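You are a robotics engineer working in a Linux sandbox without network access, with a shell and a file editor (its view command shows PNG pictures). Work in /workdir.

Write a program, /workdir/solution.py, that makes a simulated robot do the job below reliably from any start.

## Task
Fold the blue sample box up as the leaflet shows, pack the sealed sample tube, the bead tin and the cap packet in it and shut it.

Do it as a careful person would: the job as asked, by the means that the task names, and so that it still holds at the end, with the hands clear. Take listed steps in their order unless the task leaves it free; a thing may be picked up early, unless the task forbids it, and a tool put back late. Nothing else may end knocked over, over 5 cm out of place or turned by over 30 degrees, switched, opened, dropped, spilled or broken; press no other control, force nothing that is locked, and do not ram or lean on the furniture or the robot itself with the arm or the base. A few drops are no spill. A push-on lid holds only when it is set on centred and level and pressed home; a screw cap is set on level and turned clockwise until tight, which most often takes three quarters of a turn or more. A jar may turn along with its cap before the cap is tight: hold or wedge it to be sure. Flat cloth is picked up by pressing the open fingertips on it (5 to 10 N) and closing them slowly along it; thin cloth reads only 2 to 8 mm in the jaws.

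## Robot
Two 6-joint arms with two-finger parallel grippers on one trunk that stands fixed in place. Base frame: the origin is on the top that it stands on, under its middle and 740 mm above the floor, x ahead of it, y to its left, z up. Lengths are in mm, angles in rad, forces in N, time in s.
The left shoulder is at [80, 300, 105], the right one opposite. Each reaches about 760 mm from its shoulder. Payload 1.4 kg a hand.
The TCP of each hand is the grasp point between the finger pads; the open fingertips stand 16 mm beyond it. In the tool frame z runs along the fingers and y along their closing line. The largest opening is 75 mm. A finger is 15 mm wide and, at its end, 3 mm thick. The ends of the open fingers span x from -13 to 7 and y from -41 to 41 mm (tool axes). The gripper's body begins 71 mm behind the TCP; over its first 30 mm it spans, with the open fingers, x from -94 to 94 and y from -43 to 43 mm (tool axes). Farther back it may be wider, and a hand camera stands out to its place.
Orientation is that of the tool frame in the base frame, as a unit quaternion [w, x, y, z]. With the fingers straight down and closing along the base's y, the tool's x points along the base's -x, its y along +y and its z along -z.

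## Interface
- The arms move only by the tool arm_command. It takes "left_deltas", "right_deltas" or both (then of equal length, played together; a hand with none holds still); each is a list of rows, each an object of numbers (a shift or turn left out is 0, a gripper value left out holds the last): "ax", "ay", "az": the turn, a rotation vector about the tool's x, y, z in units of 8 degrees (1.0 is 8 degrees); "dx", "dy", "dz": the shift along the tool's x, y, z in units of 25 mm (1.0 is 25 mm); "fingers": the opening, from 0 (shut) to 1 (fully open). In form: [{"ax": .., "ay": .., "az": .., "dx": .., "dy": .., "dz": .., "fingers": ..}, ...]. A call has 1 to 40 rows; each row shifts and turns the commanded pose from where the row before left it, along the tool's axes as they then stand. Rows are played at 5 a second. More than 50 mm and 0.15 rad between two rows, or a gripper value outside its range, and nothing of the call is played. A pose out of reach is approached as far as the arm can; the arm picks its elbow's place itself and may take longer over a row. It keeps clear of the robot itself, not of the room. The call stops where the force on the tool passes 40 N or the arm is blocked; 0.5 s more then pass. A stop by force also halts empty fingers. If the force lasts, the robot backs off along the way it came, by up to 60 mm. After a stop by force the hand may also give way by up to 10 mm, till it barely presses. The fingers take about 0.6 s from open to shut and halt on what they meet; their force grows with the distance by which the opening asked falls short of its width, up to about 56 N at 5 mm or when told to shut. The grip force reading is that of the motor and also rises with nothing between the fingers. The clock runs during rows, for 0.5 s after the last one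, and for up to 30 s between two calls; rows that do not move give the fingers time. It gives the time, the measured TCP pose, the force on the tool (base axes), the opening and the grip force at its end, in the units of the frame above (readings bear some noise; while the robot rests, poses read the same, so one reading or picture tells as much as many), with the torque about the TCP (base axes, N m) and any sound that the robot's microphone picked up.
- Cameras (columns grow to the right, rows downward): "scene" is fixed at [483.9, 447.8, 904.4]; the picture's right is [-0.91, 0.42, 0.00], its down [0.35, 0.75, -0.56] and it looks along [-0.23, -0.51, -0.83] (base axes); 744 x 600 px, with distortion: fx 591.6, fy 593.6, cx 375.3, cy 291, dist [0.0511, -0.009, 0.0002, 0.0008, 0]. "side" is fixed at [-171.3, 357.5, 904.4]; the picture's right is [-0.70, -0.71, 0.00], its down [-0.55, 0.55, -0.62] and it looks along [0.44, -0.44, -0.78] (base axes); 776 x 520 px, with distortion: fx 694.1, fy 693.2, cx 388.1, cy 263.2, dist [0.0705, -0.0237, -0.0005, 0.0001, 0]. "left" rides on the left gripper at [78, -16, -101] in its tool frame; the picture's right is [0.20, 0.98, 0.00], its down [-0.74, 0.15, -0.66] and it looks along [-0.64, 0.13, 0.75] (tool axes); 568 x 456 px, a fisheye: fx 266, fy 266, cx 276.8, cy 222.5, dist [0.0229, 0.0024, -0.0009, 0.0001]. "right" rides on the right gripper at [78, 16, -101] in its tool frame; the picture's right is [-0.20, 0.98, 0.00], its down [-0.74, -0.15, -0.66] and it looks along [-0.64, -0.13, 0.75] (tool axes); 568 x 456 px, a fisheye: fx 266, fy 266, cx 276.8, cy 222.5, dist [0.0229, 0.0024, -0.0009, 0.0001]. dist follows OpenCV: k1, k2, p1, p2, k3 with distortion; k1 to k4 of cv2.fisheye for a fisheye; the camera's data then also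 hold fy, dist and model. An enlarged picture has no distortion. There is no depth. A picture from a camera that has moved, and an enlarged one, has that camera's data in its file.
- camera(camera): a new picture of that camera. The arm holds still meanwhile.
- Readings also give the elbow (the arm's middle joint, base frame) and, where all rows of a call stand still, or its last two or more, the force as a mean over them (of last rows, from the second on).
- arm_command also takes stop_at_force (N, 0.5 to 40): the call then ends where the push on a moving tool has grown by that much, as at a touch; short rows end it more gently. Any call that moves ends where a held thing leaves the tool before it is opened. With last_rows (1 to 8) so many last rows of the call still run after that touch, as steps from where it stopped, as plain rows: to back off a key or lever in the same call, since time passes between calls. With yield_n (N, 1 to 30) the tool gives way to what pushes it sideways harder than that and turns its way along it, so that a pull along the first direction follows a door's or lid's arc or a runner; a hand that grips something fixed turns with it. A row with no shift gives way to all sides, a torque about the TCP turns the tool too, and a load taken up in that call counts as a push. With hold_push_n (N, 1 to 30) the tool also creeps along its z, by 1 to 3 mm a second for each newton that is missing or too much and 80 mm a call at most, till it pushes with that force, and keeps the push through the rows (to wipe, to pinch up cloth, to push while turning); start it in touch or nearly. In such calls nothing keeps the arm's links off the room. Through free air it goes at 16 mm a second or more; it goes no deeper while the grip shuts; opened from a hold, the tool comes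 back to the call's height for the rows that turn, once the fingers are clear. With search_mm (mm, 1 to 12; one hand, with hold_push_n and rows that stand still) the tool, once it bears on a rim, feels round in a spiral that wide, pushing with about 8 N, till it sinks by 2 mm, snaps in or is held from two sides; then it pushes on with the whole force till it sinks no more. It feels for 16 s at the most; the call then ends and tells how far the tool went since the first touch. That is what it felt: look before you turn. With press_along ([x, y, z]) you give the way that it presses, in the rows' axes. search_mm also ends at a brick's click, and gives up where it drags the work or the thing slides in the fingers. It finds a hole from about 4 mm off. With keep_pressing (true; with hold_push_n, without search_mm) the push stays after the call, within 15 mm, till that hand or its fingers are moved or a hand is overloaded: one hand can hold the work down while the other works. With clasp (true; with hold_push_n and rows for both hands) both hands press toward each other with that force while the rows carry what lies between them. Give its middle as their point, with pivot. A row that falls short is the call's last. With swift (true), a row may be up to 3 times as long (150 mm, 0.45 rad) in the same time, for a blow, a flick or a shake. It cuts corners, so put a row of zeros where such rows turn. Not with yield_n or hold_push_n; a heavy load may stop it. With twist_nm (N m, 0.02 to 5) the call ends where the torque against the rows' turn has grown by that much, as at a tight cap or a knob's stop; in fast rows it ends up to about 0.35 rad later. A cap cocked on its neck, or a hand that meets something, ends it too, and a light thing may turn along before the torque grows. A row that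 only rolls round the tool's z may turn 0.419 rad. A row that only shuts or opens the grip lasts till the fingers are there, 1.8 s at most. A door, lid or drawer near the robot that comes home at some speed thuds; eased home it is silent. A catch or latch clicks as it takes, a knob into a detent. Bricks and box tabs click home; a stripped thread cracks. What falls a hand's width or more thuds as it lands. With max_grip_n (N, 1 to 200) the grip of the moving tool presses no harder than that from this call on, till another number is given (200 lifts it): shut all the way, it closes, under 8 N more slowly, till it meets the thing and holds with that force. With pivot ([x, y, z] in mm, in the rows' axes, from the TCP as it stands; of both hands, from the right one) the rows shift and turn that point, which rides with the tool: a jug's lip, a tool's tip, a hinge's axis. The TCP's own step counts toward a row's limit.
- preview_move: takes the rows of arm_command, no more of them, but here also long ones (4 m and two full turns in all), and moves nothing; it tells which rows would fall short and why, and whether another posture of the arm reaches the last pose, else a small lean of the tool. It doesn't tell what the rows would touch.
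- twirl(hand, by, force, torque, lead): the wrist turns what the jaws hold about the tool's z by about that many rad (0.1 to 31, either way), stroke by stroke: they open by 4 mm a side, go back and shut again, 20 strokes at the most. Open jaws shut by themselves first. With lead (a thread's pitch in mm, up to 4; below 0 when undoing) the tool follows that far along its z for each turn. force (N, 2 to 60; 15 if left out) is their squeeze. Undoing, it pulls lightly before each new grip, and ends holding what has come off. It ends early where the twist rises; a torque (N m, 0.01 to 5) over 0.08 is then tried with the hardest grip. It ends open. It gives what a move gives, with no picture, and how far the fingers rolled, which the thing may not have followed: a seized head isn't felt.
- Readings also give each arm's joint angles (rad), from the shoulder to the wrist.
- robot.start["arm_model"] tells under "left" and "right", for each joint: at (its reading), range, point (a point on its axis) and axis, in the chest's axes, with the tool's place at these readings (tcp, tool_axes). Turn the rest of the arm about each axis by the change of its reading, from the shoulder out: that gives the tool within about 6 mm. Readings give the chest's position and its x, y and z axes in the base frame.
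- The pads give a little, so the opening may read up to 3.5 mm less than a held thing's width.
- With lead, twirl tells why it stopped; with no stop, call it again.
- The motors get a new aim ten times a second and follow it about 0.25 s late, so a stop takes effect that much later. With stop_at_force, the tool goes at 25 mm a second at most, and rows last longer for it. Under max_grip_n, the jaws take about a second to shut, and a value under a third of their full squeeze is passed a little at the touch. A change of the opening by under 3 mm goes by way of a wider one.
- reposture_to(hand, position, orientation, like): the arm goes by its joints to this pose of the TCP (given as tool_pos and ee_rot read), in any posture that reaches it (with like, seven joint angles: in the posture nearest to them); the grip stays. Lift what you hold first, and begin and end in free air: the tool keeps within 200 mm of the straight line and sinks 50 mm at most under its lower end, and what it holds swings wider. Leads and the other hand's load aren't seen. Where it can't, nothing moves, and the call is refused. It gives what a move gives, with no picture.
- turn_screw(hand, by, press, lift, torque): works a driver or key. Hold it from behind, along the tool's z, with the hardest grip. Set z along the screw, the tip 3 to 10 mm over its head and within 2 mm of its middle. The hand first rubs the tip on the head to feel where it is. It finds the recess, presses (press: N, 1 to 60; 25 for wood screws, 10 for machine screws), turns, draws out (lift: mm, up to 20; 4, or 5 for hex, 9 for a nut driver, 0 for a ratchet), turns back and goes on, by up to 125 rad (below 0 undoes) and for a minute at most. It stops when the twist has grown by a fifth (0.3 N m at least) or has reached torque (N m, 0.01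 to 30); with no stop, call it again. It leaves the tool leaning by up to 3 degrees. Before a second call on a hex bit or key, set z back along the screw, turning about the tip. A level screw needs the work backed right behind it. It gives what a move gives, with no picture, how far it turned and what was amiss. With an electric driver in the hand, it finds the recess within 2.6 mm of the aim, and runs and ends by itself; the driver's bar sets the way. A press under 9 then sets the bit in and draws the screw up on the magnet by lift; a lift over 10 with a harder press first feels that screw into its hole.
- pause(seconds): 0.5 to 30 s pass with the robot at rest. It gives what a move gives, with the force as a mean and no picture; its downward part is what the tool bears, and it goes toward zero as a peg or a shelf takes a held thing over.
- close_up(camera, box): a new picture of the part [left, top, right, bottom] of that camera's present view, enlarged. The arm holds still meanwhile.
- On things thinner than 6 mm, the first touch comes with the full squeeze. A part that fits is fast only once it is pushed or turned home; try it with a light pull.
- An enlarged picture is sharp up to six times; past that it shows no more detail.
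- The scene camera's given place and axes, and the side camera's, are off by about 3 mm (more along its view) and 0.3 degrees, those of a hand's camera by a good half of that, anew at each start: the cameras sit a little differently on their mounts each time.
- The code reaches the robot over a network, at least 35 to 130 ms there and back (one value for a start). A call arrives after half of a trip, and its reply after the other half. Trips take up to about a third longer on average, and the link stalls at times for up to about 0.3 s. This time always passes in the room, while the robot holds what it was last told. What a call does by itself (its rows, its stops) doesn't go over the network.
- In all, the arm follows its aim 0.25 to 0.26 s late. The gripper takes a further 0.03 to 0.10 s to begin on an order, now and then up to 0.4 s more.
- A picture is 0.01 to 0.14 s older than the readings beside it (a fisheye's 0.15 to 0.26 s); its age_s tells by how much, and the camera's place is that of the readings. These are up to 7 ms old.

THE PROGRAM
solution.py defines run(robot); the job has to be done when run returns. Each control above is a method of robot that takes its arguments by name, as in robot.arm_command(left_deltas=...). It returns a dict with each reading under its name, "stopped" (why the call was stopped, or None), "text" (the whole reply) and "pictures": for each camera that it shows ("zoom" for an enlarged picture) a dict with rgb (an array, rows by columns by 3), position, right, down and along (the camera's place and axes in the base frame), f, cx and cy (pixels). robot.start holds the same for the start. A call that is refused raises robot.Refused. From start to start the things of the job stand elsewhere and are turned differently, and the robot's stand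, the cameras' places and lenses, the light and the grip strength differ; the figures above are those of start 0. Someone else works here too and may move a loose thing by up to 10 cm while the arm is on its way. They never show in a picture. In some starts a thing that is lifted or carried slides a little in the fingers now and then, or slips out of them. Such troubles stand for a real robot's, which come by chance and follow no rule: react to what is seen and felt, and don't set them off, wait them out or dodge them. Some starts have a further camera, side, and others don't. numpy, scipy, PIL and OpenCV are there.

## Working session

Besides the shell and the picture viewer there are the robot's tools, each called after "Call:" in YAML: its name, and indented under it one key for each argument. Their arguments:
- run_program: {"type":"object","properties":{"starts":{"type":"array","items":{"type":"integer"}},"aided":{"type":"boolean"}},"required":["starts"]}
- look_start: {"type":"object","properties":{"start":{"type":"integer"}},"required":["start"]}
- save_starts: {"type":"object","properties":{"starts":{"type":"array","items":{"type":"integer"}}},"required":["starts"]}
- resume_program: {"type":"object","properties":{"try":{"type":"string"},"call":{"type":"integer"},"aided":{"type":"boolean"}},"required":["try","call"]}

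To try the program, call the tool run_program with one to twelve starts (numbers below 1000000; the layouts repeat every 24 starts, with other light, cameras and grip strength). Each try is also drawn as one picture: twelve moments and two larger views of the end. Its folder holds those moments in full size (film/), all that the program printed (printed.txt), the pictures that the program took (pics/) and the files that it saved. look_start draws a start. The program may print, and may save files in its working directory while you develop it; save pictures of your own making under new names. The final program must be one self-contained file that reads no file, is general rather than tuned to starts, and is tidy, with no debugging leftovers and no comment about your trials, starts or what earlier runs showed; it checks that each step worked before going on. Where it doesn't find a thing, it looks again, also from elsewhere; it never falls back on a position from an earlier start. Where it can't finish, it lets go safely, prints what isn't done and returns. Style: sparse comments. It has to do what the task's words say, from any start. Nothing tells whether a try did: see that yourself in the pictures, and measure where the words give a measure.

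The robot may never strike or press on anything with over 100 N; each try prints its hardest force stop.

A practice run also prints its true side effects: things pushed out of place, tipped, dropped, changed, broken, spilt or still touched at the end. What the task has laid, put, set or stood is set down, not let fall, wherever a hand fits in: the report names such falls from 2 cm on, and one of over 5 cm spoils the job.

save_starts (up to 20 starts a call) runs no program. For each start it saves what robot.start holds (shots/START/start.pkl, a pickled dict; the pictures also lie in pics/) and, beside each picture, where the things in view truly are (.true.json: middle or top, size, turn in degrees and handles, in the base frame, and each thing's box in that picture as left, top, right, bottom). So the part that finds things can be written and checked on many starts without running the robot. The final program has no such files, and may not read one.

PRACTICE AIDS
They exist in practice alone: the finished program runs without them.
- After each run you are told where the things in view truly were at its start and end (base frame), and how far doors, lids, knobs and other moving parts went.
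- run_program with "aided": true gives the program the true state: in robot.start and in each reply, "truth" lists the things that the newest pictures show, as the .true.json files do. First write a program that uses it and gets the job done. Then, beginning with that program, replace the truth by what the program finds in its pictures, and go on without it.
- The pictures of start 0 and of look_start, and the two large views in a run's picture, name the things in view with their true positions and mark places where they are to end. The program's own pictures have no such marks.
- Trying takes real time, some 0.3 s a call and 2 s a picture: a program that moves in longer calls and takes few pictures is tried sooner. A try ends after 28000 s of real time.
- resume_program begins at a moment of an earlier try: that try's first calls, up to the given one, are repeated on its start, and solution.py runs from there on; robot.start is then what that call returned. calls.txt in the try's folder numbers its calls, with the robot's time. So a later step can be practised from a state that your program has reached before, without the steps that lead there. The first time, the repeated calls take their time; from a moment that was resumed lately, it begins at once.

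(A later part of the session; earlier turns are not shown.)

```bash
cd /workdir && ls && cat build.sh o.sh && wc -l src/*.py dev.py exp/*.py && cat src/a_kin.py
```

```text
__pycache__
build.sh
dev.py
exp
kin.py
lib0.py
o.sh
pics
runs
shots
solution.py
src
start0
tmp
tools.py
#!/bin/bash
# usage: build.sh exp/file.py   (development build)
cd /workdir; cat src/[a-y]_*.py dev.py $1 > solution.py; python3 -m py_compile solution.py
#!/bin/bash
# prints the newest try's log
cd /workdir; d=$(ls -d runs/* | tail -1); echo $d; grep -v ^cal $d/out.txt | tail -${1:-60} | cut -c1-${2:-260}; grep -A12 Traceback $d/printed.txt; date +%T
  170 src/a_kin.py
  148 src/b_box.py
  227 src/c_belief.py
  100 src/d_rig.py
  100 dev.py
   16 exp/e1.py
   15 exp/e2.py
   22 exp/e3.py
   24 exp/e4.py
   23 exp/e5.py
   33 exp/e6.py
   17 exp/e7.py
  895 total
"""Folds the blue sample box, packs the tube, the tin and the packet, and shuts it."""
from typing import NamedTuple

import cv2
import numpy as np
from scipy.ndimage import map_coordinates
from scipy.spatial import ConvexHull
from scipy.spatial.transform import Rotation

X, Y, Z = np.eye(3)
DOWN = np.diag([-1.0, 1.0, -1.0])


class Trouble(Exception):
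    """A step that could not be done."""


def vec(*v):
    return np.array(v, float)


def unit(v):
    return v / np.linalg.norm(v, axis=-1, keepdims=True)


def exp(w):
    return cv2.Rodrigues(np.asarray(w, float))[0]


def log(R):
    return Rotation.from_matrix(R).as_rotvec()


def turn(axis, degrees):
    return exp(axis * np.radians(degrees))


def from_quat(q):
    return Rotation.from_quat([q[1], q[2], q[3], q[0]]).as_matrix()


def wrap(degrees):
    return (degrees + 180) % 360 - 180


def sind(a):
    return np.sin(np.radians(a))


def cosd(a):
    return np.cos(np.radians(a))


# ---------------------------------------------------------------- the arms

SIGN = {"left": 1, "right": -1}
UPPER, FORE, BEND, WRIST = 264.0, 252.23, 0.2402, 74.0
WRIST_TO_TIP = vec(44.0, 0, 182.3)
TIP = 16.0
JOINT_LOW = vec(-2.583, -1.536, 0.035, -1.536, -1.536, -2.059)
JOINT_HIGH = vec(2.583, 2.059, 3.054, 1.536, 1.536, 2.059)
STIFFNESS = vec(220, 240, 240, 19, 16, 9) * 1000
FULL = 75.0


class Pose(NamedTuple):
    """Place and axes of the fingertips, their opening, and the force and moment that they exert."""
    p: np.ndarray
    R: np.ndarray
    opening: float
    load: np.ndarray = np.zeros(6)

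    def shifted(self, by):
        return self._replace(p=self.p + by)

    def opened(self, opening):
        return self._replace(opening=opening)

    def pushing(self, force, at=None):
        return self._replace(load=np.r_[force, np.cross((self.p if at is None else at) - self.p, force)])


def chain(hand, q):
    """Joint points, joint axes, and the place and axes of the fingertips."""
    yaw = exp(Z * q[0])
    pitch = q[1:4].sum()
    foot = vec(60, 300 * SIGN[hand], 105)
    shoulder = foot + 20 * yaw[:, 0]
    points = [foot, shoulder]
    for length, a in ((UPPER, q[1]), (FORE, q[1] + q[2] - BEND), (WRIST, pitch)):
        points.append(points[-1] + length * (yaw @ vec(np.sin(a), 0, np.cos(a))))
    wrist = yaw @ exp(Y * pitch)
    R = wrist @ exp(X * q[4]) @ exp(Z * q[5])
    axes = [Z, yaw[:, 1], yaw[:, 1], yaw[:, 1], wrist[:, 0], R[:, 2]]
    return np.array(points + points[-1:]), np.array(axes), points[-1] + R @ WRIST_TO_TIP, R


def joints_for(hand, p, R):
    """Joint angles for a fingertip pose, and how far they are inside their limits."""
    w = p - R @ WRIST_TO_TIP - vec(60, 300 * SIGN[hand], 105)
    yaw = np.arctan2(w[1], w[0])
    M = exp(-Z * yaw) @ R
    pitch = np.arctan2(M[0, 2], M[2, 2]) % (2 * np.pi)
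    x, z = np.hypot(w[0], w[1]) - 20 - WRIST * np.sin(pitch), w[2] - WRIST * np.cos(pitch)
    c = (x * x + z * z - UPPER ** 2 - FORE ** 2) / (2 * UPPER * FORE)
    elbow = np.arccos(np.clip(c, -1, 1))
    lift = np.arctan2(x, z) - np.arctan2(FORE * np.sin(elbow), UPPER + FORE * np.cos(elbow))
    q = vec(yaw, lift, elbow + BEND, pitch - lift - elbow - BEND,
            -np.arcsin(np.clip(M[1, 2], -1, 1)), np.arctan2(M[1, 0], M[1, 1]))
    return q, min((q - JOINT_LOW).min(), (JOINT_HIGH - q).min(), 2 * (1 - c))


def leaning(hand, pose):
    """The pose to command so that the soft joints exert the pose's load."""
    if not pose.load.any():
        return pose
    q = joints_for(hand, pose.p, pose.R)[0]
    points, axes, tip, _ = chain(hand, q)
    torque = (axes * (np.cross(tip - points, pose.load[:3]) + pose.load[3:])).sum(1)
    return Pose(*chain(hand, q + torque / STIFFNESS)[2:], pose.opening)


def weight_torques(hand, q):
    points, axes, _, R = chain(hand, q)
    masses = ((1.47, points[1:3].mean(0), 2), (0.98, points[2:4].mean(0), 3),
              (0.87, points[4], 5), (0.6, points[4] + R @ vec(10, 0, 70), 6))
    torque = np.zeros(6)
    for kg, at, count in masses:
        d, a = at - points[:count], axes[:count]
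        torque[:count] += 0.00981 * kg * (d[:, 0] * a[:, 1] - d[:, 1] * a[:, 0])
    return torque


class Solid:
    """A convex body, given by its corners."""

    def __init__(self, corners):
        hull = ConvexHull(corners)
        self.corners = np.asarray(corners, float)[hull.vertices]
        self.planes = np.unique(hull.equations.round(5), axis=0)

    def hides(self, eye, points, margin=0.0):
        a = self.planes[:, :3] @ eye + self.planes[:, 3] - margin
        b = points @ self.planes[:, :3].T + self.planes[:, 3] - margin
        t = a / np.where(np.abs(a - b) < 1e-9, 1e-9, a - b)
        enter = np.where((a > 0) & (b <= 0), t, 0).max(1)
        leave = np.where((a <= 0) & (b > 0), t, 1).min(1)
        return (enter < leave) & ~((a > 0) & (b > 0)).any(1)

    def distance(self, points):
        return (points @ self.planes[:, :3].T + self.planes[:, 3]).max(1)


def block(x, y, z):
    return Solid([(a, b, c) for a in x for b in y for c in z])


def finger_slab(side, *levels):
    return Solid([(x, side * y, z) for z, back, thick in levels for x in (back, 6) for y in (0, thick)])


FINGER = {s: [finger_slab(s, (0, -5, 2), (-26, -30, 7.5)), finger_slab(s, (-26, -30, 7.5), (-50, -55, 19)),
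              finger_slab(s, (-50, -55, 19), (-66, -94, 27), (-80, -94, 27))] for s in (1, -1)}
PALM = [block((-94, 6), (-47, 47), (-103, -80)), block((-94, -14), (-30, 30), (-210, -103))]
LENS = {h: block((62, 94), (-16 * s - 16, -16 * s + 16), (-133, -101)) for h, s in SIGN.items()}


def gripper_parts(hand, p, R, opening):
    parts = [(solid, p + R[:, 1] * s * opening / 2, R) for s in (1, -1) for solid in FINGER[s]]
    return parts + [(solid, p, R) for solid in PALM + [LENS[hand]]]
```

```bash
cd /workdir && cat src/b_box.py src/c_belief.py
```

```text
# ---------------------------------------------------------------- the box
# Box frame: origin under the middle of the floor panel, y toward the lid. Panels are drawn flat.

CARD = 3.1


def mirrored(half):
    return half + [(-x, y) for x, y in half[::-1]]


def panel_table():
    table = {
        "floor": (None, None, None, mirrored([(81.5, 69), (81.5, -69)])),
        "front": ("floor", (0, -69), -X, mirrored([(81.5, -69), (82.3, -75), (82.3, -112.2)])),
        "rim": ("front", (0, -112.2), -X, mirrored([(78, -112.2), (78, -118.9)])),
        "inner": ("rim", (0, -118.9), -X, mirrored([(78, -118.9), (75, -159), (62, -159), (60, -162),
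                                                     (29.5, -162), (27.5, -159)])),
        "back": ("floor", (0, 69), X, mirrored([(81, 112), (81, 69)])),
        "lid": ("back", (0, 112), X, mirrored([(77, 240), (77, 112)])),
        "flap": ("lid", (0, 240), X, mirrored([(60, 272.5), (71, 240)])),
    }
    for s, tag in ((1, "+"), (-1, "-")):
        for name, parent, pivot, axis, outline in (
                ("side", "floor", (81.5, 0), -Y * s, [(81.5, 65.7), (123.8, 65.7), (123.8, -65.7), (81.5, -65.7)]),
                ("fore", "side" + tag, (0, -65.7), -X,
                 [(84, -65.7), (122, -65.7), (122, -101), (112, -121), (84, -121)]),
                ("hind", "side" + tag, (0, 65.7), X, [(84, 115.2), (112, 115.2), (122, 96), (122, 65.7), (84, 65.7)]),
                ("wing", "lid", (77, 0), -Y * s, [(77, 231.5), (111.3, 218), (111.3, 155), (103, 139.5),
                                                  (95, 127.5), (88, 120.5), (83, 118), (77, 117)])):
            table[name + tag] = (parent, (s * pivot[0], pivot[1]), axis, [(s * x, y) for x, y in outline[::s]])
    return table


PANELS = panel_table()
NAMES = list(PANELS)
HINGES = NAMES[1:]
SLABS = {n: Solid([(x, y, z) for x, y in PANELS[n][3] for z in (0, CARD)]) for n in NAMES}
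SLOTS = [[(x - 18, -64.7), (x + 18, -64.7), (x + 18, -60), (x - 18, -60)] for x in (-44.5, 44.5)]


def carried_by(name):
    return [] if name == "floor" else carried_by(PANELS[name][0]) + [name]


CARRIES = np.array([[h in carried_by(n) for h in HINGES] for n in NAMES])


def cut_edges(step=3.5):
    """Points along the card's cut edges: panel number, flat place and outward direction."""
    found = []
    outlines = [(n, PANELS[n][3], 1) for n in NAMES] + [("floor", slot[::-1], -1) for slot in SLOTS]
    for name, outline, way in outlines:
        for a, b in zip(outline, outline[1:] + outline[:1]):
            a, b = vec(*a, CARD / 2), vec(*b, CARD / 2)
            length = np.linalg.norm(b - a)
            if length < 7:
                continue
            out = way * np.cross(Z, (b - a) / length)
            for t in np.linspace(2.5, length - 2.5, max(2, int(length / step))):
                p = a + (b - a) * t / length
                if all(SLABS[n].distance((p + 0.8 * out)[None])[0] > 0 for n in NAMES if n != name):
                    found.append((NAMES.index(name), p, out))
    return tuple(np.array(column) for column in zip(*found))


EDGE_PANEL, EDGE_POINT, EDGE_OUT = cut_edges()


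def panel_frames(place, angles):
    """For each panel the rotation and shift that take its flat drawing to the room."""
    frames = {"floor": (turn(Z, place[2]), vec(place[0], place[1], 0))}
    for name, angle in zip(HINGES, angles):
        parent, pivot, axis, _ = PANELS[name]
        R, t = frames[parent]
        pivot, F = vec(*pivot, CARD / 2), turn(axis, angle)
        frames[name] = R @ F, t + R @ (pivot - F @ pivot)
    return frames


# ---------------------------------------------------------------- cameras

def project(pic, eye, axes, points):
    x, y, z = np.moveaxis((points - eye) @ axes, -1, 0)
    if pic.get("model") == "fisheye":
        r = np.hypot(x, y) + 1e-9
        t = np.arctan2(r, z)
        d = t * (1 + sum(k * t ** (2 * i + 2) for i, k in enumerate(pic["dist"]))) / r
        u, v = d * x, d * y
    else:
        z = np.maximum(z, 1.0)
        u, v = x / z, y / z
        if pic.get("model") == "radial":
            k1, k2, p1, p2, k3 = pic["dist"]
            r2 = np.minimum(u * u + v * v, 1.5)
            g = 1 + k1 * r2 + k2 * r2 ** 2 + k3 * r2 ** 3
            u, v = u * g + 2 * p1 * u * v + p2 * (r2 + 2 * u * u), v * g + p1 * (r2 + 2 * v * v) + 2 * p2 * u * v
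    return np.stack([pic["f"] * u + pic["cx"], pic.get("fy", pic["f"]) * v + pic["cy"]], -1)


def given_pose(pic):
    U, _, V = np.linalg.svd(np.stack([pic["right"], pic["down"], pic["along"]], 1))
    return np.asarray(pic["position"], float), U @ V


def blueness(rgb):
    im = rgb.astype(np.float32)
    return im[..., 2] - im[..., 0]


def sample(image, uv, outside=np.nan):
    return map_coordinates(image, [uv[..., 1], uv[..., 0]], order=1, cval=outside)


def table_grid(x, y, z, step):
    gx, gy = np.meshgrid(np.arange(*x, step), np.arange(*y, step))
    return np.stack([gx, gy, np.full(gx.shape, float(z))], -1)


def seen_from_above(pic, eye, axes, grid):
    uv = project(pic, eye, axes, grid).astype(np.float32)
    return cv2.remap(pic["rgb"], uv[..., 0], uv[..., 1], cv2.INTER_LINEAR)


def card_and_wood(rgb):
    r, g, b = np.moveaxis(rgb.astype(np.float32), -1, 0)
    tint = (b - r) / (b + r + 20)
    return (tint > 0.14) & (b > 1.08 * g), (tint < -0.08) & (r > g)


def find_blank(views):
    """Best place of the flat blank in pictures given as (picture, eye, axes); and its match from 0 to 1."""
    step, half = 4.0, 72
    grid = table_grid((-330, 700), (-680, 680), CARD, step)
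    votes = np.zeros((2,) + grid.shape[:2], bool)
    for view in views:
        votes |= np.array(card_and_wood(seen_from_above(*view, grid)))
    field = (votes[0] * 1.0 - (votes[1] & ~votes[0]) * 1.5).astype(np.float32)
    best = (-np.inf,)
    for yaw in range(-180, 180, 3):
        shape = np.zeros((2 * half + 1, 2 * half + 1), np.uint8)
        for name in NAMES:
            outline = np.array(PANELS[name][3]) @ turn(Z, yaw)[:2, :2].T / step + half
            cv2.fillPoly(shape, [np.round(outline * 16).astype(np.int32)], 1, shift=4)
        _, score, _, at = cv2.minMaxLoc(cv2.matchTemplate(field, shape.astype(np.float32), cv2.TM_CCORR))
        best = max(best, (score / shape.sum(), *grid[at[1] + half, at[0] + half, :2], yaw))
    return vec(*best[1:]), best[0]


# ---------------------------------------------------------------- what the robot believes

MOUNT_AT = {"left": vec(77.69, -16.12, -100.89 - TIP), "right": vec(77.61, 16.09, -100.18 - TIP)}
MOUNT_AXES = {h: given_pose({"position": 0, "right": vec(0.2027 * s, 0.9793, 0), "down": vec(-0.7384, 0.1527 * s, -0.6568),
                             "along": vec(-0.6432, 0.1332 * s, 0.754)})[1] for h, s in SIGN.items()}
SAG = vec(0, 0.08, 0.05, 0.65, 0.5, 0)
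PLAY = 0.13


class Belief:
    """One Kalman filter over the errors of arms and cameras, the box's place and its fold angles.

    Angles are in degrees. The measurements are the card's cut edges in any picture.
    """

    def __init__(self):
        self.at, spread = {}, []
        blocks = [("place", [30, 30, 6]), ("folds", [0.05] * len(HINGES))]
        for h in SIGN:
            blocks += [((h, "zero"), [1.5, 1.2, 1.2, 3, 3, 4]), ((h, "play"), [PLAY] * 6), ((h, "foot"), [7, 7, 5]),
                       ((h, "mount"), [2, 2, 2, 0.25, 0.25, 0.25]), ((h, "sag"), [1e-3, 0.06, 0.1, 0.3, 0.3, 1e-3])]
        blocks += [(c, [5, 5, 5, 0.4, 0.4, 0.4]) for c in ("scene", "side")]
        for key, values in blocks:
            self.at[key] = slice(len(spread), len(spread) + len(values))
            spread += values
        self.x, self.P = np.zeros(len(spread)), np.diag(np.square(spread))
        self.grippers = {}

    def __getitem__(self, key):
        if key in HINGES:
            return self.x[self.at["folds"].start + HINGES.index(key)]
        return self.x[self.at[key]]

    def indices(self, key):
        if key in HINGES:
            return np.array([self.at["folds"].start + HINGES.index(key)])
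        return np.arange(len(self.x))[self.at[key]]

    def assume(self, key, value, spread):
        i = self.indices(key)
        self.x[i], self.P[i], self.P[:, i] = value, 0, 0
        self.P[i, i] = np.square(spread)

    def loosen(self, key, spread):
        i = self.indices(key)
        self.P[i, i] += np.square(spread)

    def spread(self, key):
        i = self.indices(key)
        return np.sqrt(self.P[i, i])

    def joint_error(self, hand, q):
        sag = (SAG + self[hand, "sag"]) * weight_torques(hand, q)
        return np.radians(self[hand, "zero"] + self[hand, "play"] + sag)

    def true_chain(self, hand, p, R):
        q = joints_for(hand, p, R)[0]
        points, axes, p, R = chain(hand, q + self.joint_error(hand, q))
        return points + self[hand, "foot"], axes, p + self[hand, "foot"], R

    def reading_for(self, hand, p, R):
        q = joints_for(hand, p - self[hand, "foot"], R)[0]
        q = q - self.joint_error(hand, q - self.joint_error(hand, q))
        return chain(hand, q)[2:]

    def frames(self):
        return panel_frames(self["place"], self["folds"])

    def camera(self, pic):
        """The camera's true place and axes, and how each error moves it: (state index, point, turn, shift)."""
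        name, none = pic["camera"], np.zeros(3)
        eye, axes = given_pose(pic)
        if name not in SIGN:
            e, i = self[name], self.indices(name)
            eye = eye + e[:3]
            motions = [(i[k], eye, none, d) for k, d in enumerate(np.eye(3))]
            motions += [(i[3 + k], eye, np.radians(d), none) for k, d in enumerate(np.eye(3))]
            return eye, exp(np.radians(e[3:])) @ axes, motions
        R = axes @ MOUNT_AXES[name].T
        p = eye - R @ MOUNT_AT[name]
        torque = weight_torques(name, joints_for(name, p, R)[0])
        points, joint_axes, p, R = self.true_chain(name, p, R)
        e, i = self[name, "mount"], self.indices((name, "mount"))
        eye = p + R @ (MOUNT_AT[name] + e[:3])
        motions = [(i[k], eye, none, R[:, k]) for k in range(3)]
        motions += [(i[3 + k], eye, np.radians(R[:, k]), none) for k in range(3)]
        motions += [(j, eye, none, d) for j, d in zip(self.indices((name, "foot")), np.eye(3))]
        for key, gain in (("zero", np.ones(6)), ("play", np.ones(6)), ("sag", torque)):
            motions += [(j, points[k], np.radians(joint_axes[k]) * gain[k], none)
                        for k, j in enumerate(self.indices((name, key)))]
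        return eye, R @ exp(np.radians(e[3:])) @ MOUNT_AXES[name], motions

    def view(self, pic):
        return (pic, *self.camera(pic)[:2])

    def robot_hides(self, pic, eye, points):
        hidden = np.zeros(len(points), bool)
        rays = points - eye
        for hand, (p, R, opening, _) in pic["grippers"].items():
            joints, _, p, R = self.true_chain(hand, p, R)
            own = hand == pic["camera"]
            for solid, at, axes in gripper_parts(hand, p, R, opening)[:-1 if own else None]:
                hidden |= solid.hides((eye - at) @ axes, (points - at) @ axes, 2.5 if own else 4)
            for a, b in zip([joints[0] - 80 * Z, *joints[1:4]], joints[1:5]):
                for c in np.linspace(a, b, 7):
                    t = np.clip(rays @ (c - eye) / (rays * rays).sum(1), 0, 1)
                    hidden |= np.linalg.norm(eye + t[:, None] * rays - c, axis=1) < 42
        return hidden

    def edges(self, frames, eye, chosen):
        """Where the chosen edge points lie on the face that the camera sees, with outward and lengthwise directions."""
        R = np.array([frames[n][0] for n in NAMES])[EDGE_PANEL[chosen]]
        t = np.array([frames[n][1] for n in NAMES])[EDGE_PANEL[chosen]]
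        middle = np.einsum("nij,nj->ni", R, EDGE_POINT[chosen]) + t
        out = np.einsum("nij,nj->ni", R, EDGE_OUT[chosen])
        facing = (unit(eye - middle) * R[:, :, 2]).sum(1)
        points = middle + R[:, :, 2] * (np.sign(facing) * CARD / 2)[:, None]
        return points, out, np.cross(R[:, :, 2], out), np.abs(facing)

    def visible_edges(self, pic, frames, eye, axes, chosen):
        points, out, along, facing = self.edges(frames, eye, chosen)
        uv = project(pic, eye, axes, points)
        height, width = pic["rgb"].shape[:2]
        good = (facing > 0.17) & (uv > 4).all(1) & (uv < [width - 5, height - 5]).all(1)
        if pic.get("model") == "fisheye":
            good &= np.linalg.norm(uv - [pic["cx"], pic["cy"]], axis=1) < 1.09 * pic["f"]
        probes = points - 1.2 * out
        probes += unit(eye - probes) * 1.0
        for name in NAMES:
            R, t = frames[name]
            good[good] = ~SLABS[name].hides((eye - t) @ R, (probes[good] - t) @ R)
        chosen, points, out, along, uv = chosen[good], points[good], out[good], along[good], uv[good]
        tangent = unit(project(pic, eye, axes, points + along) - uv)
        normal = np.stack([-tangent[:, 1], tangent[:, 0]], 1)
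        normal *= np.sign(((project(pic, eye, axes, points + out) - uv) * normal).sum(1))[:, None]
        return chosen, points, uv, normal

    def jacobian(self, pic, frames, eye, axes, motions, points, uv, normal, panels):
        g = np.stack([((project(pic, eye, axes, points + 0.1 * d) - uv) * normal).sum(1) * 10 for d in np.eye(3)], 1)
        moment = np.cross(points, g)
        J = np.zeros((len(points), len(self.x)))
        for i, at, w, v in motions:
            J[:, i] = -(moment @ w + g @ (v - np.cross(w, at)))
        i = self.indices("place")
        J[:, i[:2]] = g[:, :2]
        J[:, i[2]] = np.radians(moment[:, 2] - g @ np.cross(Z, frames["floor"][1]))
        for k, (name, i) in enumerate(zip(HINGES, self.indices("folds"))):
            R, t = frames[name]
            w, at = np.radians(R @ PANELS[name][2]), R @ vec(*PANELS[name][1], CARD / 2) + t
            J[:, i] = (moment @ w - g @ np.cross(w, at)) * CARRIES[panels, k]
        return J

    @staticmethod
    def prepare(pic):
        if "blue" not in pic:
            blue = cv2.GaussianBlur(blueness(pic["rgb"]), (0, 0), 0.8)
            card = card_and_wood(pic["rgb"])[0]
            pic["blue"] = blue / max(25.0, float(np.median(blue[card])) if card.sum() > 200 else 70.0)
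        return pic["blue"]

    def strongest_edges(self, pic, uv, normal, reach):
        offsets = np.arange(-reach - 1.5, reach + 1.6, 0.5)
        profile = sample(self.prepare(pic), uv[:, None] + normal[:, None] * offsets[None, :, None])
        drop = np.nan_to_num((profile[:, :-4] - profile[:, 4:]) * (profile[:, :-4] > 0.25))
        offsets, rows = offsets[2:-2], np.arange(len(uv))
        k = (np.minimum(drop, 0.5 + 0.1 * drop) * (1 - 0.3 * np.abs(offsets) / reach)).argmax(1)
        for _ in range(3):
            k = k.clip(1, len(offsets) - 2)
            k = k + np.stack([drop[rows, k - 1], drop[rows, k], drop[rows, k + 1]]).argmax(0) - 1
        k = k.clip(1, len(offsets) - 2)
        a, b, c = drop[rows, k - 1], drop[rows, k], drop[rows, k + 1]
        return offsets[k] + 0.5 * np.clip(0.5 * (a - c) / np.minimum(a - 2 * b + c, -1e-6), -1, 1), b > 0.22

    def fit(self, pics, mean):
        """Moves the state onto the edges. Returns the information gained, and per picture the points seen and matched."""
        prior = np.linalg.inv(self.P + 1e-9 * np.eye(len(self.x)))
        cap, everything = np.inf, np.arange(len(EDGE_PANEL))
        free = [everything[~self.robot_hides(pic, eye, self.edges(self.frames(), eye, everything)[0])]
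                for pic, eye, _ in map(self.view, pics)]
        for stage in range(12):
            frames, found, widest = self.frames(), [], 0
            for pic, candidates in zip(pics, free):
                eye, axes, motions = self.camera(pic)
                chosen, points, uv, normal = self.visible_edges(pic, frames, eye, axes, candidates)
                if len(chosen) < 8:
                    found.append((chosen, np.zeros((0, len(self.x))), np.zeros(0), np.zeros(0, bool), 1))
                    continue
                J = self.jacobian(pic, frames, eye, axes, motions, points, uv, normal, EDGE_PANEL[chosen])
                doubt = np.percentile(np.sqrt(((J @ self.P) * J).sum(1)), 90)
                reach = np.clip(min(2 * doubt, 40) * 0.62 ** stage, 2.5, cap)
                widest = max(widest, reach)
                found.append((chosen, J, *self.strongest_edges(pic, uv, normal, reach), max(0.5, reach / 6)))
            step, start = np.zeros(len(self.x)), self.x - mean
            for inner in range(5):
                gain, pull = np.zeros_like(prior), np.zeros(len(self.x))
                for _, J, miss, good, scale in found:
                    scale = scale * (3 if inner == 0 else 1)
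                    w = good / (1 + ((miss - J @ step) / scale) ** 2) / (2.5 * scale) ** 2
                    gain += J.T @ (J * w[:, None])
                    pull += J.T @ (miss * w)
                step = np.linalg.solve(prior + gain, pull - prior @ start)
            self.x = self.x + step
            if widest <= 2.5 and max(np.abs(J @ step).max(initial=0) for _, J, *_ in found) < 0.6:
                break
        tally = [(chosen[:len(miss)], good & (np.abs(miss - J @ step) < 1.2)) for chosen, J, miss, good, _ in found]
        return np.linalg.inv(prior + gain), tally

    def update(self, pics, tries=1):
        """Learns from the pictures. Returns for each panel how many edge points were in view and how many matched."""
        mean, best = self.x.copy(), None
        root = np.linalg.cholesky(self.P + 1e-9 * np.eye(len(mean)))
        random = np.random.default_rng(0)
        for attempt in range(tries):
            self.x = mean + (root @ random.normal(size=len(mean)) if attempt else 0)
            P, tally = self.fit(pics, mean)
            chosen, matched = (np.concatenate(column) for column in zip(*tally))
            counts = np.array([np.bincount(EDGE_PANEL[c], minlength=len(NAMES)) for c in (chosen, chosen[matched])])
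            if best is None or counts[1].sum() > best[0][1].sum():
                best = counts, self.x, P
            if counts[1].sum() > 0.7 * counts[0].sum() > 40:
                break
        counts, x, P = best
        trusted = counts[1].sum() > max(25, 0.35 * counts[0].sum())
        self.x, self.P = (x, (P + P.T) / 2) if trusted else (mean, self.P)
        return {n: counts[:, k] * [1, trusted] for k, n in enumerate(NAMES)}
```

```bash
cd /workdir && cat src/d_rig.py dev.py exp/e6.py
```

```text
# ---------------------------------------------------------------- moving and looking

def tool(pointing, camera_side):
    z = unit(vec(*pointing))
    y = unit(np.cross(z, camera_side))
    return np.stack([np.cross(y, z), y, z], 1)


def between(a, b, t):
    return Pose(a.p + (b.p - a.p) * t, a.R @ exp(log(a.R.T @ b.R) * t), a.opening + (b.opening - a.opening) * t,
                a.load + (b.load - a.load) * t)


class Rig:
    """Moves the fingertips through true poses and keeps the belief up to date."""

    def __init__(self, robot):
        self.robot, self.belief, self.reply = robot, Belief(), robot.start
        self.cameras = {n: robot.start["pictures"][n] for n in ("scene", "side") if n in robot.start["pictures"]}
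        self.told = {h: self.read(h) for h in SIGN}
        self.moved = set()

    def read(self, hand):
        R = from_quat(self.reply[hand + "_ee_rot"])
        return Pose(vec(*self.reply[hand + "_tool_pos"]) + TIP * R[:, 2], R, self.reply[hand + "_opening"])

    def truly(self, hand, pose):
        return Pose(*self.belief.true_chain(hand, pose.p, pose.R)[2:], pose.opening, pose.load)

    def actual(self, hand):
        return self.truly(hand, self.read(hand))

    def aim(self, hand):
        return self.truly(hand, self.told[hand])

    def force(self, hand):
        return vec(*self.reply[hand + "_force"])

    def path(self, hand, goals, speed=220.0, start=None):
        """One pose for each row, from the present aim through the goals."""
        poses, last = [], start or self.aim(hand)
        for goal in goals:
            swing = np.linalg.norm(log(last.R.T @ goal.R))
            count = max(1, int(np.ceil(max(np.linalg.norm(goal.p - last.p) * 5 / speed,
                                           swing / min(0.125, speed / 500),
                                           np.abs(goal.load - last.load)[:3].max() / 8) - 1e-6)))
            poses += [between(last, goal, (k + 1) / count) for k in range(count)]
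            last = goal
        return poses

    def row(self, hand, pose):
        told = Pose(*self.belief.reading_for(hand, pose.p, pose.R), pose.opening, pose.load)
        old, new = leaning(hand, self.told[hand]), leaning(hand, told)
        self.told[hand] = told
        shift = old.R.T @ (new.p - TIP * new.R[:, 2] - old.p + TIP * old.R[:, 2]) / 25
        values = [*shift, *np.degrees(log(old.R.T @ new.R)) / 8, np.clip(pose.opening / FULL, 0, 1)]
        return dict(zip(("dx", "dy", "dz", "ax", "ay", "az", "fingers"), map(float, values)))

    def play(self, paths, **options):
        """Plays lists of poses, one for each hand. True if all of it was played."""
        count = max(map(len, paths.values()))
        for first in range(0, count, 40):
            rows = {hand + "_deltas": [self.row(hand, poses[min(k, len(poses) - 1)])
                                       for k in range(first, min(count, first + 40))] for hand, poses in paths.items()}
            self.reply = self.robot.arm_command(**rows, **options)
            self.moved |= set(paths)
            if self.reply["stopped"] or "out of reach" in self.reply["text"]:
                for hand in paths:
                    self.told[hand] = self.read(hand)
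                return False
        return True

    def go(self, hand, *goals, speed=220.0, **options):
        return self.play({hand: self.path(hand, goals, speed)}, **options)

    def wait(self, seconds):
        self.reply = self.robot.pause(seconds=float(np.clip(seconds, 0.5, 30)))

    def picture(self, camera, box=None):
        if box is None:
            pic = self.robot.camera(camera=camera)["pictures"][camera]
        else:
            pic = self.robot.close_up(camera=camera, box=[int(v) for v in box])["pictures"]["zoom"]
        for hand in self.moved:
            self.belief.assume((hand, "play"), 0, PLAY)
        self.moved = set()
        return dict(pic, camera=camera, grippers={h: self.read(h) for h in SIGN})

    def close_up(self, camera, points):
        whole = dict(self.cameras[camera], camera=camera)
        uv = project(*self.belief.view(whole), np.asarray(points))
        height, width = whole["rgb"].shape[:2]
        low, high = np.maximum(uv.min(0) - 8, 0), np.minimum(uv.max(0) + 8, [width, height])
        return self.picture(camera, [*low, *high] if (high - low).min() > 20 else None)

    def box_corners(self, names=NAMES):
        frames = self.belief.frames()
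        return np.vstack([SLABS[n].corners @ frames[n][0].T + frames[n][1] for n in names])


# ---------------------------------------------------------------- development aids
import pickle, time
np.set_printoptions(precision=1, suppress=True, linewidth=200)
OUT = open("out.txt", "a", buffering=1)
def say(*a): print(*a, file=OUT)
SHORT = {"left side":"side-","right side":"side+","left front ear":"fore-","right front ear":"fore+","left back ear":"hind-","right back ear":"hind+","left lid wing":"wing-","right lid wing":"wing+","front wall":"front","wall top":"rim","inner wall":"inner","back wall":"back","lid":"lid","lid flap":"flap"}
def truth(rig, r=None):
    T = (r or rig.reply).get("truth") or []
    s = ""
    for t in T:
        if t["name"] == "blue sample box": s = "box %s %s tilt %s " % (t["centre"], t["yaw"], t["tilt"]) + s
        n = SHORT.get(t["name"][16:])
        if n and abs(t["now"]) >= 0.5: s += "%s=%g " % (n, t["now"])
    return s
def inbox(rig, p):
    F = rig.belief.frames()["floor"]; return (p - F[1]) @ F[0]
def show(rig, tag, *hands):
    s = "%6.1f %s" % (rig.reply["clock"], tag)
    B = rig.belief.frames()["floor"][0]
    for h in hands:
        s += " | %s at %s aim %s F %s o %.1f" % (h[0], inbox(rig, rig.actual(h)[0]), inbox(rig, rig.aim(h)[0]), rig.force(h) @ B, rig.reply[h + "_opening"])
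    extra = [l for l in rig.reply["text"].split("\n") if not l.startswith(("left_", "right_", "chest", "clock", "left joints", "right joints"))]
    say(s, truth(rig), rig.reply["stopped"] or "", extra or "")
def snap(rig, cams=("scene",), names=NAMES):
    pts = rig.box_corners(names); pts = np.vstack([pts, pts + 60 * Z])
    return [rig.close_up(c, pts) for c in cams if c in rig.cameras]
def save(rig, name):
    pickle.dump((rig.belief.x, rig.belief.P, {h: tuple(t) for h, t in rig.told.items()}, {n: dict(c, rgb=c["rgb"].shape) for n, c in rig.cameras.items()}, getattr(rig, "extra", None)), open(name + ".pkl", "wb"))
    say("saved", name, "call", rig.robot.n); open(name + ".call", "w").write(str(rig.robot.n))
class Counted:
    def __init__(self, robot): self.r, self.n, self.start = robot, 0, robot.start
    def __getattr__(self, k):
        f = getattr(self.r, k)
        if k == "Refused": return f
        def g(**a):
            self.n += 1
            return f(**a)
        return g
def restore(robot, path):
    x, P, told, cams, extra = pickle.load(open("/workdir/runs/" + path + ".pkl", "rb"))
    robot = Counted(robot); robot.n = int(open("/workdir/runs/" + path + ".call").read()); robot.start = dict(robot.arm_command(left_deltas=[{}]), pictures={n: dict(c, rgb=np.zeros(c["rgb"], np.uint8)) for n, c in cams.items()})
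    rig = Rig(robot); rig.belief.x, rig.belief.P, rig.told, rig.extra = x, P, {h: Pose(*t) for h, t in told.items()}, extra
    return rig
def boxpose(rig, p, pointing, camside, opening):
    R, t = rig.belief.frames()["floor"]
    return Pose(R @ vec(*p) + t, R @ tool(pointing, vec(*camside)), opening)
def calibrate(rig, hand, n=4):
    b = rig.belief; c = b.frames()["floor"][1]
    foot = vec(60, 300 * SIGN[hand], 0)
    c = vec(max(c[0], 250), c[1], 0)
    d = unit(c - foot); lat = np.cross(Z, d); near = np.linalg.norm(c - foot) < 330
    for k, (back, fw, sd, roll, z) in enumerate([(0, 0, 0, 0, 100), (30, 20, 25, 45, 80), (30, 10, -25, -45, 80), (0, 5, 0, 0, 60)][:n]):
        if not near: back += 50; fw += 15
        R = turn(lat, -fw) @ turn(d, sd) @ turn(Z, roll) @ tool(-Z, -d)
        ok = rig.go(hand, Pose(c - back * d + z * Z, R, FULL)); rig.go(hand, rig.aim(hand))
        a = inbox(rig, rig.actual(hand)[0])
        counts = b.update([rig.picture(hand)], 5)
        say("cal", hand, ok, sum(counts.values()), inbox(rig, rig.actual(hand)[0]) - a)
def begin(robot):
    rig = Rig(Counted(robot)); b = rig.belief
    pics = [dict(p, camera=n, grippers={h: rig.read(h) for h in SIGN}) for n, p in rig.cameras.items()]
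    place, score = find_blank([b.view(pics[0])]); b.assume("place", place, [12, 12, 3])
    for p in pics: b.update([p], 4)
    return rig
def park(rig, hand):
    p = rig.aim(hand)
    rig.go(hand, Pose(vec(p[0][0], p[0][1], max(p[0][2], 100)), p[1], p[2]), Pose(vec(330, 330 * SIGN[hand], 120), DOWN, p[2]))
def one_finger(pose, side):
    p, R, o = pose
    return p - R[:, 1] * side * o / 2, R, o
def angle(rig, name):
    return next((t["now"] for t in rig.reply.get("truth") or [] if SHORT.get(t["name"][16:]) == name), np.nan)
class Crease:
    def __init__(self, rig, name, at, flip=1):
        R, t = rig.belief.frames()[PANELS[name][0]]
        _, pivot, axis, _ = PANELS[name]
        self.o = R @ vec(*pivot, CARD / 2) + t + at * (R @ axis)
        self.o[2] = 0
        self.h = R @ axis
        self.u = np.cross(self.h, Z)
        self.flip = flip
    def pose(self, u, z, t, o, which, F=(0, 0)):
        y = cosd(t) * self.u + sind(t) * Z
        at = self.o + u * self.u + z * Z
        return Pose(at - which * y * o / 2, tool(sind(t) * self.u - cosd(t) * Z, self.flip * self.h), o).pushing(F[0] * self.u + F[1] * Z, at)
    def report(self, rig, hand, tag, name):
        p, R, o, _ = rig.actual(hand); y = R[:, 1] * np.sign(R[:, 1] @ self.u)
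        f = lambda q: vec(q @ self.u, q[2])
        say("%.1f" % rig.reply["clock"], tag, "B", f(p - y * o / 2 - self.o), "A", f(p + y * o / 2 - self.o), "t %.1f" % np.degrees(np.arcsin(y[2])), "F", f(rig.force(hand)), "o", o, "grip", rig.reply[hand + "_finger_force"], truth(rig), rig.reply["stopped"] or "", "reach" in rig.reply["text"] or "")


def relocate(rig, *names, cams=("scene",)):
    b = rig.belief
    T = [t for t in rig.reply["truth"] if t["name"] == "blue sample box"][0]
    b.assume("place", [*T["centre"][:2], T["yaw"]], [4, 4, 1.5])
    for name in HINGES:
        if np.isfinite(angle(rig, name)): b.assume(name, angle(rig, name), 3 if name in names else 0.5)
    n = b.update(snap(rig, cams), 2); say("seen", sum(n.values()), b["place"], [round(b[name], 1) for name in names], truth(rig))
def run(robot):
    rig = restore(robot, "022_start21/state"); b = rig.belief; H = "right"; name = "side-"; L = 42.3
    c = Crease(rig, name, 0)
    rep = lambda tag: c.report(rig, H, tag, name)
    def edge(a): return vec(-L * cosd(a) - 1.55 * sind(a), 1.55 + L * sind(a) - 1.55 * cosd(a))
    def under(a, t, d, o, F=(0, 0)):
        return c.pose(*(edge(a) + d * vec(sind(t), -cosd(t))), t, o, -1, F)
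    def gap(a, t, d): return d / np.tan(np.radians(a + t)) + 3.1 / sind(a + t)
    a0, t = b[name], 25
    d = (edge(a0)[1] - 1) / cosd(t)
    first = under(a0, t, d, 40)
    rig.go(H, first.shifted(-12 * c.u + 40 * Z), first.shifted(-12 * c.u + 8 * Z))
    rig.go(H, first.shifted(-12 * c.u), first.shifted(3 * c.u), speed=50); rep("under d %.1f" % d)
    c.o = c.o + 3 * c.u
    rig.go(H, under(a0, t, d, gap(a0, t, d) + 8), under(a0, t, d, gap(a0, t, d) - 2), speed=30); rep("near")
    goals = [under(a, t, d, gap(a, t, d)).opened(0) for a in np.linspace(a0, 90 - t, 9)]
    rig.go(H, goals[0], goals[0], speed=30, max_grip_n=14); rep("shut")
    rig.go(H, *goals[:4], speed=30); rep("half")
    rig.go(H, *goals[4:], speed=30); rep("aligned")
    def held(a, r=L - d, o=0, F=(0, 0)): return c.pose(-r * cosd(a), CARD / 2 + r * sind(a), 90 - a, o, 0, F)
    rig.go(H, held(90 - t), held(90 - t), max_grip_n=200); rep("firm")
    rig.go(H, held(90, F=(0, -4))); rep("90")
    save(rig, "state2")
    if angle(rig, name) < 65: return
    r = L - d
    for top, hold in ((95, 0), (95, 15), (95, 30), (128, 0), (128, 10)):
        rig.go(H, *[held(a, r, F=(0, -4)) for a in np.linspace(90, top, 6)]); rep("top")
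        if hold: rig.wait(hold); rep("held")
        free = held(70, r).opened(60)
        rig.go(H, held(85, r), held(70, r), free, free, free, free); rep("free")
        r = 12
        rig.go(H, held(70, r, 60), held(70, r, 30), held(70, r, 15), *[held(70, r)] * 3, speed=60); rep("pinched")
    snap(rig, ("scene",), ["side-"])
```

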